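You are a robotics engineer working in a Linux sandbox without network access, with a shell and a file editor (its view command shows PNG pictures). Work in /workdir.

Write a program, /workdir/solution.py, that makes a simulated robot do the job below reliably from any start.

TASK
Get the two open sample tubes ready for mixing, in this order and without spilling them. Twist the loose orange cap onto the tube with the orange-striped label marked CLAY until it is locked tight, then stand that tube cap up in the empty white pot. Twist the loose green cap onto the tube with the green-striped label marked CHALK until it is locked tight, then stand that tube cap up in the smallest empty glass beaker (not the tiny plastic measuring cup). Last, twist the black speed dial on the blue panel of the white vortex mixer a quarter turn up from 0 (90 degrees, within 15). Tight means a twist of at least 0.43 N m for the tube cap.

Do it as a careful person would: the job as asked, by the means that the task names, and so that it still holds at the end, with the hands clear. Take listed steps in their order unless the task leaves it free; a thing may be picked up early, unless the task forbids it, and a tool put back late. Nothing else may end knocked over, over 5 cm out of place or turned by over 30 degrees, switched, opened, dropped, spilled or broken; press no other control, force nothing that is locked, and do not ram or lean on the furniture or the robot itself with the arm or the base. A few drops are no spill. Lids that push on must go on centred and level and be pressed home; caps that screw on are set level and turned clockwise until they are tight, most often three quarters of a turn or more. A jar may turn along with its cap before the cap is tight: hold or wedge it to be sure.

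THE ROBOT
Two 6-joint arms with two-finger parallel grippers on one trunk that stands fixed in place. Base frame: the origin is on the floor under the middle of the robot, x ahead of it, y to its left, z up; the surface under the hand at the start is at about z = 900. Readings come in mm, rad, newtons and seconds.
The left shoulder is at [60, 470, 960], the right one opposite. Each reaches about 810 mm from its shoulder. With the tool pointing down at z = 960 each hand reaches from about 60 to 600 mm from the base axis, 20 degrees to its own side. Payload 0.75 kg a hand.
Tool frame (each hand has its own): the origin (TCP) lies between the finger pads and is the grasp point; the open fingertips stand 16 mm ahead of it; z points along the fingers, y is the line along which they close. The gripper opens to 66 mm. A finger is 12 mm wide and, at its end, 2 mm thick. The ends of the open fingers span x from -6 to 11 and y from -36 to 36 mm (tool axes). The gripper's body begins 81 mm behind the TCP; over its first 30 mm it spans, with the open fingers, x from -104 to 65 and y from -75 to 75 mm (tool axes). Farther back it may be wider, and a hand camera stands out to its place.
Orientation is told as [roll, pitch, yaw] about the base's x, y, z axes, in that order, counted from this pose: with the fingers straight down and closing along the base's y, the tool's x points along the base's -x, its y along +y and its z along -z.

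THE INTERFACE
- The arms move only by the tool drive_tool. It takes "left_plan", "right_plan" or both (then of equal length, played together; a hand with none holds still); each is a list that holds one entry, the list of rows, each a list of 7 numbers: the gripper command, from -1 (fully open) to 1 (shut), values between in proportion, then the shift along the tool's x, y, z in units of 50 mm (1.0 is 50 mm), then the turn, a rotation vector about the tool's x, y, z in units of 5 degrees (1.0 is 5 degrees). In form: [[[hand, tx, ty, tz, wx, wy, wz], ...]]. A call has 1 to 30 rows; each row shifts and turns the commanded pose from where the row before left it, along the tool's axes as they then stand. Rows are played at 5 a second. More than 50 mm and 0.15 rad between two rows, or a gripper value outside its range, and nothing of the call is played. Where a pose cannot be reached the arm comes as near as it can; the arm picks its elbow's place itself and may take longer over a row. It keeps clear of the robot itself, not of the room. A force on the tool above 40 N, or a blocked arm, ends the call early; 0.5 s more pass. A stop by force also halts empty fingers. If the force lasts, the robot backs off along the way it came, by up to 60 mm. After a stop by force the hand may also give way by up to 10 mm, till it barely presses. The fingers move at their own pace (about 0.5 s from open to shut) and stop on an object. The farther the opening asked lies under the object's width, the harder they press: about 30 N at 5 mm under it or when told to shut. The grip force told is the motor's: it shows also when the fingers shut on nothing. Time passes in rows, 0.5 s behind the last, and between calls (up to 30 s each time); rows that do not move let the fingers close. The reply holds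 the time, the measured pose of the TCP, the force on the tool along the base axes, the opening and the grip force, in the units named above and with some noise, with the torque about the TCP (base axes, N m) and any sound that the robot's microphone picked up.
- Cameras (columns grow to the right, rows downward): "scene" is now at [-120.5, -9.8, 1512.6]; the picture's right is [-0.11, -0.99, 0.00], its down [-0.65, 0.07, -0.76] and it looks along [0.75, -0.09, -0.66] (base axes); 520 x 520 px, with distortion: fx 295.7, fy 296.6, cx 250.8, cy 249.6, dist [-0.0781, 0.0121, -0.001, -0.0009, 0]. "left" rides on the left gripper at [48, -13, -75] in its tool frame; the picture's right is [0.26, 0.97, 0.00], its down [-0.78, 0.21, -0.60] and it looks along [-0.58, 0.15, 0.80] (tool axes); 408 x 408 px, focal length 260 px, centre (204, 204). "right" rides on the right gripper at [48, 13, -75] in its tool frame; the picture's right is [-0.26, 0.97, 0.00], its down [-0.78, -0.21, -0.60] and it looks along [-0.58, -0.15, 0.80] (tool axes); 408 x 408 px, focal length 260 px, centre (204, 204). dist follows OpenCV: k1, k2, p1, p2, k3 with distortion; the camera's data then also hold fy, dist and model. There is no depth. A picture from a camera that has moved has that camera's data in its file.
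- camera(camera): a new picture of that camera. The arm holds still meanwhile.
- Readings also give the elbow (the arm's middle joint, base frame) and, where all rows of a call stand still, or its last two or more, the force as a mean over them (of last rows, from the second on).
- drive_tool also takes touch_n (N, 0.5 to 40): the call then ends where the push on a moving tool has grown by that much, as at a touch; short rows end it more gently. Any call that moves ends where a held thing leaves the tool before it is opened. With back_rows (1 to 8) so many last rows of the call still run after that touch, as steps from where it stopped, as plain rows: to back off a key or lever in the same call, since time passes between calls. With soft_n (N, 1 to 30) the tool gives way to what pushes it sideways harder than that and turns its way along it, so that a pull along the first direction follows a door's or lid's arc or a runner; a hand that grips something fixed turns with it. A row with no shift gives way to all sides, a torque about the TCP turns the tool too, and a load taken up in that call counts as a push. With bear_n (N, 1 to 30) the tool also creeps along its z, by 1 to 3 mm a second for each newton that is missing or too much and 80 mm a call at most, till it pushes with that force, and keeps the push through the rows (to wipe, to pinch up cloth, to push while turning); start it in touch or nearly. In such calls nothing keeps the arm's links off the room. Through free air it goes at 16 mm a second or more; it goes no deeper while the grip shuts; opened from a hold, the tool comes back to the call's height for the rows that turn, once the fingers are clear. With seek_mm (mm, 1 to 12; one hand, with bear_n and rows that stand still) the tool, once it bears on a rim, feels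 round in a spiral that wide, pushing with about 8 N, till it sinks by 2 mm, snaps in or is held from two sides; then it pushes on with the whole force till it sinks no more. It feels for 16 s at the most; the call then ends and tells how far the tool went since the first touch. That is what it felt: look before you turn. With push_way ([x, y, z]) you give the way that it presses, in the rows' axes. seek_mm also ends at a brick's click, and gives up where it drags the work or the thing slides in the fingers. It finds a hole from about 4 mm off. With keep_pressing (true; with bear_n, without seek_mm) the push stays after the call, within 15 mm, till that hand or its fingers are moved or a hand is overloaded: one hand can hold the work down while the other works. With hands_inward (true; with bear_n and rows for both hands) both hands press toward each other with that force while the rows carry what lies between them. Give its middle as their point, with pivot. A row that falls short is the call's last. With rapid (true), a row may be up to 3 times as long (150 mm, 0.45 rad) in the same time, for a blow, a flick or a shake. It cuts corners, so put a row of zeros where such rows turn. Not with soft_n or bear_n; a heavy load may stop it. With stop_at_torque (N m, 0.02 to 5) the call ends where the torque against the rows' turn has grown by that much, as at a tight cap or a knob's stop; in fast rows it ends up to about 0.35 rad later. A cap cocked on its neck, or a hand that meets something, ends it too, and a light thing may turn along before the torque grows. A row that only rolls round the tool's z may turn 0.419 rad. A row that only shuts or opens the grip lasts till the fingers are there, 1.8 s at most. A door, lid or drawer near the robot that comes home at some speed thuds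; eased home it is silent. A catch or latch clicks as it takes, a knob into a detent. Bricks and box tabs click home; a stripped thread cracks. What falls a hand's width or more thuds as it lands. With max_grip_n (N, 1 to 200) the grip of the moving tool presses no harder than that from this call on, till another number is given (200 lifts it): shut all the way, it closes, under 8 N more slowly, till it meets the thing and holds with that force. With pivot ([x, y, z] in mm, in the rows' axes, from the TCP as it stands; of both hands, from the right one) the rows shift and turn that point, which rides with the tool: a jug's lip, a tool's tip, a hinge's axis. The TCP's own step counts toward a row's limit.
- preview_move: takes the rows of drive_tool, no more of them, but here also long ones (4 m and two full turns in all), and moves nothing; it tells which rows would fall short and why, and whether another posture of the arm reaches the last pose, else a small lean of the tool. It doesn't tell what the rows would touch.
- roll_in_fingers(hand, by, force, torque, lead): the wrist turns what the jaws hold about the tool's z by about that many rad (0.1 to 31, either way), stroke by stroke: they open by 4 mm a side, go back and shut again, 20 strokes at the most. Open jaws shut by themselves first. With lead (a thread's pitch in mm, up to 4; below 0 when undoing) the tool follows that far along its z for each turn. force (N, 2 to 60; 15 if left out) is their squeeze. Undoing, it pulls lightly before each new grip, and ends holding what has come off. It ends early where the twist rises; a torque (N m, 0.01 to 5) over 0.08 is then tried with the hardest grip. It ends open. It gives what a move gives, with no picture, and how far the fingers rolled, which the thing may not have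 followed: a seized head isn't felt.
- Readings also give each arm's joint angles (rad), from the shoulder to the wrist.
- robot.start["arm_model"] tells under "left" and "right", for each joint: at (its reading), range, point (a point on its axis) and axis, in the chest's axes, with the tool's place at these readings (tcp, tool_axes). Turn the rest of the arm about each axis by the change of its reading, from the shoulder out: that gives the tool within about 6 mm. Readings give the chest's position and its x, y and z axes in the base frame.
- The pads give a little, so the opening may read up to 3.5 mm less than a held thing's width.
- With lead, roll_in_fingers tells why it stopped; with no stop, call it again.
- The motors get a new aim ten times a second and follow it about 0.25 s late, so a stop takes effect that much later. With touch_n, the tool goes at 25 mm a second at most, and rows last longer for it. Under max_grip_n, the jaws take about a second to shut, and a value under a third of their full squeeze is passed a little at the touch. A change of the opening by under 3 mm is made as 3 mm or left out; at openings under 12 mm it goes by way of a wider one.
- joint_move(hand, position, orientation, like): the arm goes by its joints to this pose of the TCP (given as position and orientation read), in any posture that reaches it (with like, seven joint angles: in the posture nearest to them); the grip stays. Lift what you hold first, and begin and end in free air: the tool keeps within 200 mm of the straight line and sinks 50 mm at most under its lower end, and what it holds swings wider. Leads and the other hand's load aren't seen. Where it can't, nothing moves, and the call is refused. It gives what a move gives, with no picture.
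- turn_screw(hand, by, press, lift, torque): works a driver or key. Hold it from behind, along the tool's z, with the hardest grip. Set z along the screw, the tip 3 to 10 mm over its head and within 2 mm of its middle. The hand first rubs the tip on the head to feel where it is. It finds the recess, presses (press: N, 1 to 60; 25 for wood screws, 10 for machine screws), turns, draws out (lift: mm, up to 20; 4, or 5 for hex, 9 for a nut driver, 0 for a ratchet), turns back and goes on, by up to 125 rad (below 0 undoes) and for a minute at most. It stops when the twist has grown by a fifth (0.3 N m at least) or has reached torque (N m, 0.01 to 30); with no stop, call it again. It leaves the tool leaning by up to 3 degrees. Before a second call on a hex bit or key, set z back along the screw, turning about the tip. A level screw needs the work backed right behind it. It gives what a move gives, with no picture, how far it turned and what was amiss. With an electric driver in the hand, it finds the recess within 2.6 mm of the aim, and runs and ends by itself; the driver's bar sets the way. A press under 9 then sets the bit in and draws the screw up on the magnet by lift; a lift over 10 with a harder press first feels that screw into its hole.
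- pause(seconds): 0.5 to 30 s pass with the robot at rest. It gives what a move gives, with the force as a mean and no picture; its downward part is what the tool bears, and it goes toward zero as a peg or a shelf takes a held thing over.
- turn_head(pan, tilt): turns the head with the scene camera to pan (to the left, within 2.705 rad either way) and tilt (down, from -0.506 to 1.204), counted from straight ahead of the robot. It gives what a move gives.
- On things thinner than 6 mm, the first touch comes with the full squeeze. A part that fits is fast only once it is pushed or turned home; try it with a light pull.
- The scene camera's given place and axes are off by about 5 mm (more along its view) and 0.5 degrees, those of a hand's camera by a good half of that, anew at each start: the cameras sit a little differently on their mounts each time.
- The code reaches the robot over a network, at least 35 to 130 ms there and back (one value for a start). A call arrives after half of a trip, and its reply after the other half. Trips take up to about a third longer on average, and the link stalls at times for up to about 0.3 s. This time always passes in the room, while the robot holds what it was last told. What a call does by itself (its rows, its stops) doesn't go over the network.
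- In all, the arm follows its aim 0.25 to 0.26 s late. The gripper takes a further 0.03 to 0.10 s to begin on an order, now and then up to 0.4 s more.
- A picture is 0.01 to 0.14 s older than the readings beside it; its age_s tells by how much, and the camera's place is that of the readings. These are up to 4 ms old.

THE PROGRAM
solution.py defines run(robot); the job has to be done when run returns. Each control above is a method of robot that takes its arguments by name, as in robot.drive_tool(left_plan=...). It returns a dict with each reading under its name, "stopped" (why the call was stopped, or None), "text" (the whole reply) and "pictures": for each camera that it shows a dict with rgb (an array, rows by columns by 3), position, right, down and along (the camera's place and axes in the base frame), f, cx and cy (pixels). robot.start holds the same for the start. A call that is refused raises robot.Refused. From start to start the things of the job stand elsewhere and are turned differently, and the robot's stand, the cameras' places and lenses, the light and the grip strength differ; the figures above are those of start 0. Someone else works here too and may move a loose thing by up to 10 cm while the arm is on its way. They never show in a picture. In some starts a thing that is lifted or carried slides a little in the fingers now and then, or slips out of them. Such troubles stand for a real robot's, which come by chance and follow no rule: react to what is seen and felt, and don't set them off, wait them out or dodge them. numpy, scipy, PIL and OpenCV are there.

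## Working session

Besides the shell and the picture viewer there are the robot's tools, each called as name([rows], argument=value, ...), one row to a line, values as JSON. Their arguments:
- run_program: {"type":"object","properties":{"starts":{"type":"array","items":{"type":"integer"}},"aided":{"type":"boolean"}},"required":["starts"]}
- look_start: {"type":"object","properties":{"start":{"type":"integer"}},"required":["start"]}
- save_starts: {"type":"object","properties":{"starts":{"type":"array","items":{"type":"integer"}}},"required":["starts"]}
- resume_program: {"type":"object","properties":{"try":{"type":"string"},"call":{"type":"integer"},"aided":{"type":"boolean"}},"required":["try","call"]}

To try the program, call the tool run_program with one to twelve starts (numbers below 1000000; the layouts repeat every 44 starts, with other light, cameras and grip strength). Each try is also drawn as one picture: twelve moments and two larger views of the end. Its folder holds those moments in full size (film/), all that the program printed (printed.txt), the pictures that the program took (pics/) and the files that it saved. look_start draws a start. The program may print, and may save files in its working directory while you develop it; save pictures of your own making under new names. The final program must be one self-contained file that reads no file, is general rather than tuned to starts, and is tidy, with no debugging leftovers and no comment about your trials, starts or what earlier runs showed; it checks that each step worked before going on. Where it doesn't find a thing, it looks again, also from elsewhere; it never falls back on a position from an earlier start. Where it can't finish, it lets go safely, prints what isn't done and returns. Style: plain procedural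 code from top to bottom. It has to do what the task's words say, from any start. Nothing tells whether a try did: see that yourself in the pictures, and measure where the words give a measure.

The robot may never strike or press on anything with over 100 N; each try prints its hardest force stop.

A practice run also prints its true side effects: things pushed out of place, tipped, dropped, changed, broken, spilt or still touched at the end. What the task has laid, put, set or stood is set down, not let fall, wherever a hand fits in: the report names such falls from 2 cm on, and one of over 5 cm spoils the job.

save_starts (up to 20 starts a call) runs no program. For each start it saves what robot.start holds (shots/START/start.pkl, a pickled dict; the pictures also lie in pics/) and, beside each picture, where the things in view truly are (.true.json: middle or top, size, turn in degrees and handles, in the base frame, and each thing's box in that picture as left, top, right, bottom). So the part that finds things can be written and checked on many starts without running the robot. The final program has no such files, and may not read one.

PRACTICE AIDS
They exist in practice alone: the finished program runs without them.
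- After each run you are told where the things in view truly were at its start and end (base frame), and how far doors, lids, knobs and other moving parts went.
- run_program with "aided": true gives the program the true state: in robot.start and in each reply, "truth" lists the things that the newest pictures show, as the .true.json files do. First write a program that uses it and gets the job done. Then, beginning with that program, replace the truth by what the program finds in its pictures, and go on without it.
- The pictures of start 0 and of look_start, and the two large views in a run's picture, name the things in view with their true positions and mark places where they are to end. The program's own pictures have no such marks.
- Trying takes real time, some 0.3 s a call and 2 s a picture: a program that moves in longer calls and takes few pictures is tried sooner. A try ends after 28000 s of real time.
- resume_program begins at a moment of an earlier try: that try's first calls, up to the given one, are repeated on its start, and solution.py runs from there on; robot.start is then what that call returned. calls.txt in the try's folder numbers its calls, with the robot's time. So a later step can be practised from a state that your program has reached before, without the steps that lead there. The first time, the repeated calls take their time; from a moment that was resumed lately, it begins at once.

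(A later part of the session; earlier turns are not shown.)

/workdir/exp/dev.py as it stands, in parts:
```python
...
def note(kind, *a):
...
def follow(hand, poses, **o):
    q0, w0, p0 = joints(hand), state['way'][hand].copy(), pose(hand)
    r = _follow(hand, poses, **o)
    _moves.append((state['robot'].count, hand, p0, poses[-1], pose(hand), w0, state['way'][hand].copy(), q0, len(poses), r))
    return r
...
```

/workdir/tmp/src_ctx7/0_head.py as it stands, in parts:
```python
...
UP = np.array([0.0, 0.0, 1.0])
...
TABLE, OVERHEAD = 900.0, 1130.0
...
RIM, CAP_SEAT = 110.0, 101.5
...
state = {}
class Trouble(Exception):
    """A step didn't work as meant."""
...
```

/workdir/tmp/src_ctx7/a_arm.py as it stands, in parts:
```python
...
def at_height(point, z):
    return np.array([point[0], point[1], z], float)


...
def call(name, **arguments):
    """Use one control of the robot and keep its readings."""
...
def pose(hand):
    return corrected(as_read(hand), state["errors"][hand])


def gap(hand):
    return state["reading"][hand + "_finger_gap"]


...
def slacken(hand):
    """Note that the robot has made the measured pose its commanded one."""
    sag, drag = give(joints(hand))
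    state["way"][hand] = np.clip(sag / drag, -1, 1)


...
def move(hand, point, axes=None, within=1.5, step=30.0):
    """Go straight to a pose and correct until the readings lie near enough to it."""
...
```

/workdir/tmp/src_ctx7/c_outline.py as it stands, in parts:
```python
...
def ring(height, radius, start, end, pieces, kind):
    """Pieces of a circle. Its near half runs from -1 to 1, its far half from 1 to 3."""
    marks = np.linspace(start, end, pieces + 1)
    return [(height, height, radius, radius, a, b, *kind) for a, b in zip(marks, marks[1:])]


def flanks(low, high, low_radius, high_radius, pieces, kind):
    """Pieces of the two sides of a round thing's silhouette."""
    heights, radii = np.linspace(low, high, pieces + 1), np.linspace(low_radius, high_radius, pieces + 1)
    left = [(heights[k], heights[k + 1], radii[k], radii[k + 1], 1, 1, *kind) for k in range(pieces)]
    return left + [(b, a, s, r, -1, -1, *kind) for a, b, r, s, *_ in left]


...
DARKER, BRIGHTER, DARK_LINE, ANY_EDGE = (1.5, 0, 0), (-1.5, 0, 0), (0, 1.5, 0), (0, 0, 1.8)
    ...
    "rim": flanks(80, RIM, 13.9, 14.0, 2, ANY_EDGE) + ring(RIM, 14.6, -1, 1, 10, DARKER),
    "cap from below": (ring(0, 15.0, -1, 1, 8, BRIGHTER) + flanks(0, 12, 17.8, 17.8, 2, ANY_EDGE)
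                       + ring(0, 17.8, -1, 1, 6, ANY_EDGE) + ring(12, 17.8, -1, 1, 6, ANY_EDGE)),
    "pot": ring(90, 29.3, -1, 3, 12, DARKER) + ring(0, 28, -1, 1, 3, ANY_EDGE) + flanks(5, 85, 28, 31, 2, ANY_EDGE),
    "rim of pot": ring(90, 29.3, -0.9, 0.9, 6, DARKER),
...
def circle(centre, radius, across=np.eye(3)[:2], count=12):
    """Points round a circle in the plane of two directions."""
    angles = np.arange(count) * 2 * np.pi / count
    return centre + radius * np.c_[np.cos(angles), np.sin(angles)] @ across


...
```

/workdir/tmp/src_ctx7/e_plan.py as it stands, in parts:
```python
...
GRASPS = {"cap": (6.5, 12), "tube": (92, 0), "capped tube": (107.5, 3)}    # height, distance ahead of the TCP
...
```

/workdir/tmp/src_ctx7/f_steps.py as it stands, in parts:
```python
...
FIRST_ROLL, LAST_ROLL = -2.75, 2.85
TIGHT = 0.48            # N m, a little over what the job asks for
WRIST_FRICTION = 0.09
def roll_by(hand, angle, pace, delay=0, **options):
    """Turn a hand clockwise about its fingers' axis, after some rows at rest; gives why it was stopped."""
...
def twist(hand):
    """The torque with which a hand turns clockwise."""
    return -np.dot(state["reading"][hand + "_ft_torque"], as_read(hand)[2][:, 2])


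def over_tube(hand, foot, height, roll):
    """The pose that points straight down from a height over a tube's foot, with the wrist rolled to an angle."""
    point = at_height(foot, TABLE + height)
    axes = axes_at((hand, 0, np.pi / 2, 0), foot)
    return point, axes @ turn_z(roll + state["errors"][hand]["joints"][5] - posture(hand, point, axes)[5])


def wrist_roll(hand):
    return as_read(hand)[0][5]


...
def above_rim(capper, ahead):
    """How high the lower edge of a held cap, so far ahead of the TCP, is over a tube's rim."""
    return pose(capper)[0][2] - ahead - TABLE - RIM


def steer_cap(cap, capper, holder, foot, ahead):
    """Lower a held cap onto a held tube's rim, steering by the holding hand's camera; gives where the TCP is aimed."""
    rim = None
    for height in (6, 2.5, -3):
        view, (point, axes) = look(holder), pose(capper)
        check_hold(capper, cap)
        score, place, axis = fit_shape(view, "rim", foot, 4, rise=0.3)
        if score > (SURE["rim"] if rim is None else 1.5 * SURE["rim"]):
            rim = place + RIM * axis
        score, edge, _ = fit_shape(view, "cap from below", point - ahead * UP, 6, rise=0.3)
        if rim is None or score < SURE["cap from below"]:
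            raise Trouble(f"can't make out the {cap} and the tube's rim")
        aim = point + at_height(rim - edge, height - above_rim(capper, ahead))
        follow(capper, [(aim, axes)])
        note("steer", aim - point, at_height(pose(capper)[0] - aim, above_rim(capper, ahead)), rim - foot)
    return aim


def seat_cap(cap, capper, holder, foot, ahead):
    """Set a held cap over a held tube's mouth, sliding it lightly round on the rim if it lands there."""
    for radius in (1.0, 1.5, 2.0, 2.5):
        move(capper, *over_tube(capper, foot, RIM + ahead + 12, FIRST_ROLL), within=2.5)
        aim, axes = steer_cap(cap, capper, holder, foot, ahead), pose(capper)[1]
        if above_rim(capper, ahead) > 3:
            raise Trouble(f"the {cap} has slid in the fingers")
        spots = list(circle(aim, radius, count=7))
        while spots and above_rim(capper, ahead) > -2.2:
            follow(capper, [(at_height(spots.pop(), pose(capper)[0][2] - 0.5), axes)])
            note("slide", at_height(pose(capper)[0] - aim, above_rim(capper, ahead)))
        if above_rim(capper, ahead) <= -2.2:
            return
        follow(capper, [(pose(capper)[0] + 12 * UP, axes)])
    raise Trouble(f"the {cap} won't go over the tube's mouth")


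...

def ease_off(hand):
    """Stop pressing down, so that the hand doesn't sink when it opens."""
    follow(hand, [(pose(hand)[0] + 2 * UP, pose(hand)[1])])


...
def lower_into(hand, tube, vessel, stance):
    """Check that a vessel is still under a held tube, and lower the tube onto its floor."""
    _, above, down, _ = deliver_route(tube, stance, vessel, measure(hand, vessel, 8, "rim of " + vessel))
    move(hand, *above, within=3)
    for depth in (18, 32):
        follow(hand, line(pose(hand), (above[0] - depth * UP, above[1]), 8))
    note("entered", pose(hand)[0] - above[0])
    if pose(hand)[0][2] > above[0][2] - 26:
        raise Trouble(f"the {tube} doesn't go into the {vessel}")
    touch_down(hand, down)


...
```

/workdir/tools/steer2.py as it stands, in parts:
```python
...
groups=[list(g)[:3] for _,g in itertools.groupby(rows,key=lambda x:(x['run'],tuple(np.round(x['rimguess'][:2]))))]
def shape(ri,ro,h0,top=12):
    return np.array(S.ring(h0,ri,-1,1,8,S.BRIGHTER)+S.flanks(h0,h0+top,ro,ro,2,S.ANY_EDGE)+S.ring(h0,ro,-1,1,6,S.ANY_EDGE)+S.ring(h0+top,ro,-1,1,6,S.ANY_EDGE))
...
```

```bash
cd /workdir/tools; sed -i 's/^def shape(ri/groups=[g for g in groups if len(g)==3]\ndef shape(ri/' steer2.py; time OMP_NUM_THREADS=1 OPENBLAS_NUM_THREADS=1 python3 steer2.py "[(15,17.8,0,.3),(15,17.8,0,1.5),(15,17.8,0,3),(14.5,17.8,0,.3),(14.5,17.8,0,2),(15,17.8,-1,.3),(15,17.8,-1,2),(15,18,-0.5,2),(14.6,17.6,0,2),(15.4,18,0,2)]" 2>&1 | tail -10
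```

```text
(15, 17.8, 0, 0.3) fwd 0.39 sd 0.91 max 2.4 | slope -0.58 icpt 0.67 resid 0.64 | z err -0.47 sd 1.10 | score 0.65 min 0.47
(15, 17.8, 0, 1.5) fwd 0.42 sd 0.94 max 2.6 | slope -0.44 icpt 0.62 resid 0.80 | z err -0.43 sd 1.01 | score 0.65 min 0.47
(15, 17.8, 0, 3) fwd 0.60 sd 1.35 max 5.3 | slope -0.38 icpt 0.78 resid 1.28 | z err -0.34 sd 1.16 | score 0.65 min 0.47
(14.5, 17.8, 0, 0.3) fwd 0.28 sd 1.16 max 4.6 | slope -0.61 icpt 0.56 resid 0.94 | z err -0.45 sd 1.10 | score 0.57 min 0.36
(14.5, 17.8, 0, 2) fwd 0.51 sd 1.22 max 5.5 | slope -0.42 icpt 0.70 resid 1.13 | z err -0.08 sd 1.04 | score 0.58 min 0.35
(15, 17.8, -1, 0.3) fwd -0.17 sd 0.91 max 2.4 | slope -0.57 icpt 0.10 resid 0.65 | z err -0.45 sd 1.09 | score 0.64 min 0.46
(15, 17.8, -1, 2) fwd 0.15 sd 0.96 max 2.7 | slope -0.38 icpt 0.33 resid 0.86 | z err 0.12 sd 1.04 | score 0.65 min 0.46
(15, 18, -0.5, 2) fwd 0.73 sd 0.95 max 2.6 | slope -0.36 icpt 0.90 resid 0.86 | z err 0.36 sd 1.03 | score 0.64 min 0.45
(14.6, 17.6, 0, 2) fwd -0.13 sd 0.96 max 2.9 | slope -0.33 icpt 0.02 resid 0.88 | z err -0.72 sd 1.01 | score 0.63 min 0.43
(15.4, 18, 0, 2) fwd 1.03 sd 0.94 max 2.6 | slope -0.38 icpt 1.21 resid 0.84 | z err -0.08 sd 1.01 | score 0.65 min 0.48
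real	4m3.178s
user	7m11.105s
sys	0m23.960s
```

```bash
cd /workdir; python3 - <<'E'
p='src/f_steps.py'
s=open(p).read()
a=s.index('def seat_cap'); b=s.index('def ease_off')
s=s[:a]+'''def seat_cap(cap, capper, holder, foot, ahead, radius):
    """Set a held cap over a held tube's mouth, sliding it lightly round if it lands on the rim; gives how high it stays."""
    move(capper, *over_tube(capper, foot, RIM + ahead + 12, FIRST_ROLL), within=2.5)
    aim, axes = steer_cap(cap, capper, holder, foot, ahead), pose(capper)[1]
    for spot in circle(aim, radius, count=8):
        if above_rim(capper, ahead) > OVER_MOUTH:
            follow(capper, [(at_height(spot, pose(capper)[0][2] - 0.5), axes)])
            note("slide", at_height(pose(capper)[0] - aim, above_rim(capper, ahead)))
    return above_rim(capper, ahead)


def run_down(cap, capper, holder, foot, ahead):
    """Spin a held cap down a held tube's thread. One that binds early or not at all is undone and set on anew."""
    for radius, torque in zip((1, 1, 1.5, 1.5, 2, 2.5), np.linspace(0.14, 0.24, 6)):
        height, stopped = seat_cap(cap, capper, holder, foot, ahead, radius), ""
        if height <= OVER_MOUTH:
            stopped = roll_by(capper, LAST_ROLL - wrist_roll(capper), 0.17, bear_n=4, stop_at_torque=torque)
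            note("run", stopped, wrist_roll(capper), twist(capper), above_rim(capper, ahead), gap(capper))
            if "torque" in stopped and wrist_roll(capper) > FIRST_ROLL + 3.6:
                return
            roll_by(capper, FIRST_ROLL - wrist_roll(capper), 0.3)
        follow(capper, [(pose(capper)[0] + 12 * UP, pose(capper)[1])])
        # A cap that rested on the rim has shown how far ahead of the TCP it really is.
        ahead += 0 if stopped else max(height, OVER_MOUTH)
        if ahead > sum(GRASPS["cap"]) + 4:
            raise Trouble(f"the {cap} has slid in the fingers")
    raise Trouble(f"the {cap} doesn't run on its thread")


'''+s[b:]
s=s.replace("for height in (6, 2.5, -3):","for height in (6, 2.5, OVER_MOUTH):")
s=s.replace("TIGHT = 0.48 ","OVER_MOUTH = -3.5       # height over the rim at which a cap's edge has entered\nTIGHT = 0.48 ")
s=s.replace("above[0][2] - 26","above[0][2] - 24")
open(p,'w').write(s)
p='src/c_outline.py'
s=open(p).read()
old=s[s.index('    "cap from below"'):s.index('    "pot": ring(90')]
s=s.replace(old,'''    "cap from below": (ring(-0.8, 15.0, -1, 1, 8, BRIGHTER) + flanks(-0.8, 11.2, 17.8, 17.8, 2, ANY_EDGE)
                       + ring(-0.8, 17.8, -1, 1, 6, ANY_EDGE) + ring(11.2, 17.8, -1, 1, 6, ANY_EDGE)),
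''')
open(p,'w').write(s)
E
cat > exp/e13.py <<'E'
_tighten = tighten
def tighten(cap, capper, holder):
    _tighten(cap, capper, holder)
    def tr(tag):
        r = state['robot'].camera(camera=holder); p = pose(capper)[0]
        t = {x['name']: x['yaw'] for x in r.get('truth', []) if x['name'] in ('tube cap', 'sample tube') and np.hypot(*(np.array(x['centre'][:2]) - p[:2])) < 40}
        note('XT', tag, t.get('tube cap', 0), t.get('sample tube', 0), wrist_roll(capper), twist(capper))
    tr('after')
    if wrist_roll(capper) < 2.62:
        rows = [[1, 0, 0, 0, 0, 0, s] for s in [0] * 4 + [np.degrees(0.04) / 5] * 9 + [0] * 3]
        r = call('drive_tool', **{capper + '_plan': [rows]}, bear_n=12); slacken(capper)
        tr('slip')
_leave = leave_tube
def leave_tube(stance, capper, foot):
    move(capper, at_height(pose(capper)[0], max(pose(capper)[0][2], TABLE + RIM + 65)), within=8)
    roll_by(capper, -0.4, 0.2)
    rows = [[state['grip'][capper], 0, 0, 0, 0, 0, s] for s in [np.degrees(0.04) / 5] * 5 + [0] * 3]
    call('drive_tool', **{capper + '_plan': [rows]}); note('XT', 'free', twist(capper))
    _leave(stance, capper, foot)
E
tools/mk.sh exp/dev.py exp/e13.py; python3 dev/mock.py 3 2>&1 | tail -3
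```

```text
built
    return SHOULDER[hand] + state["errors"][hand]["shoulder"]
                            ~~~~~^^^^^^^^^^
KeyError: 'errors'
```

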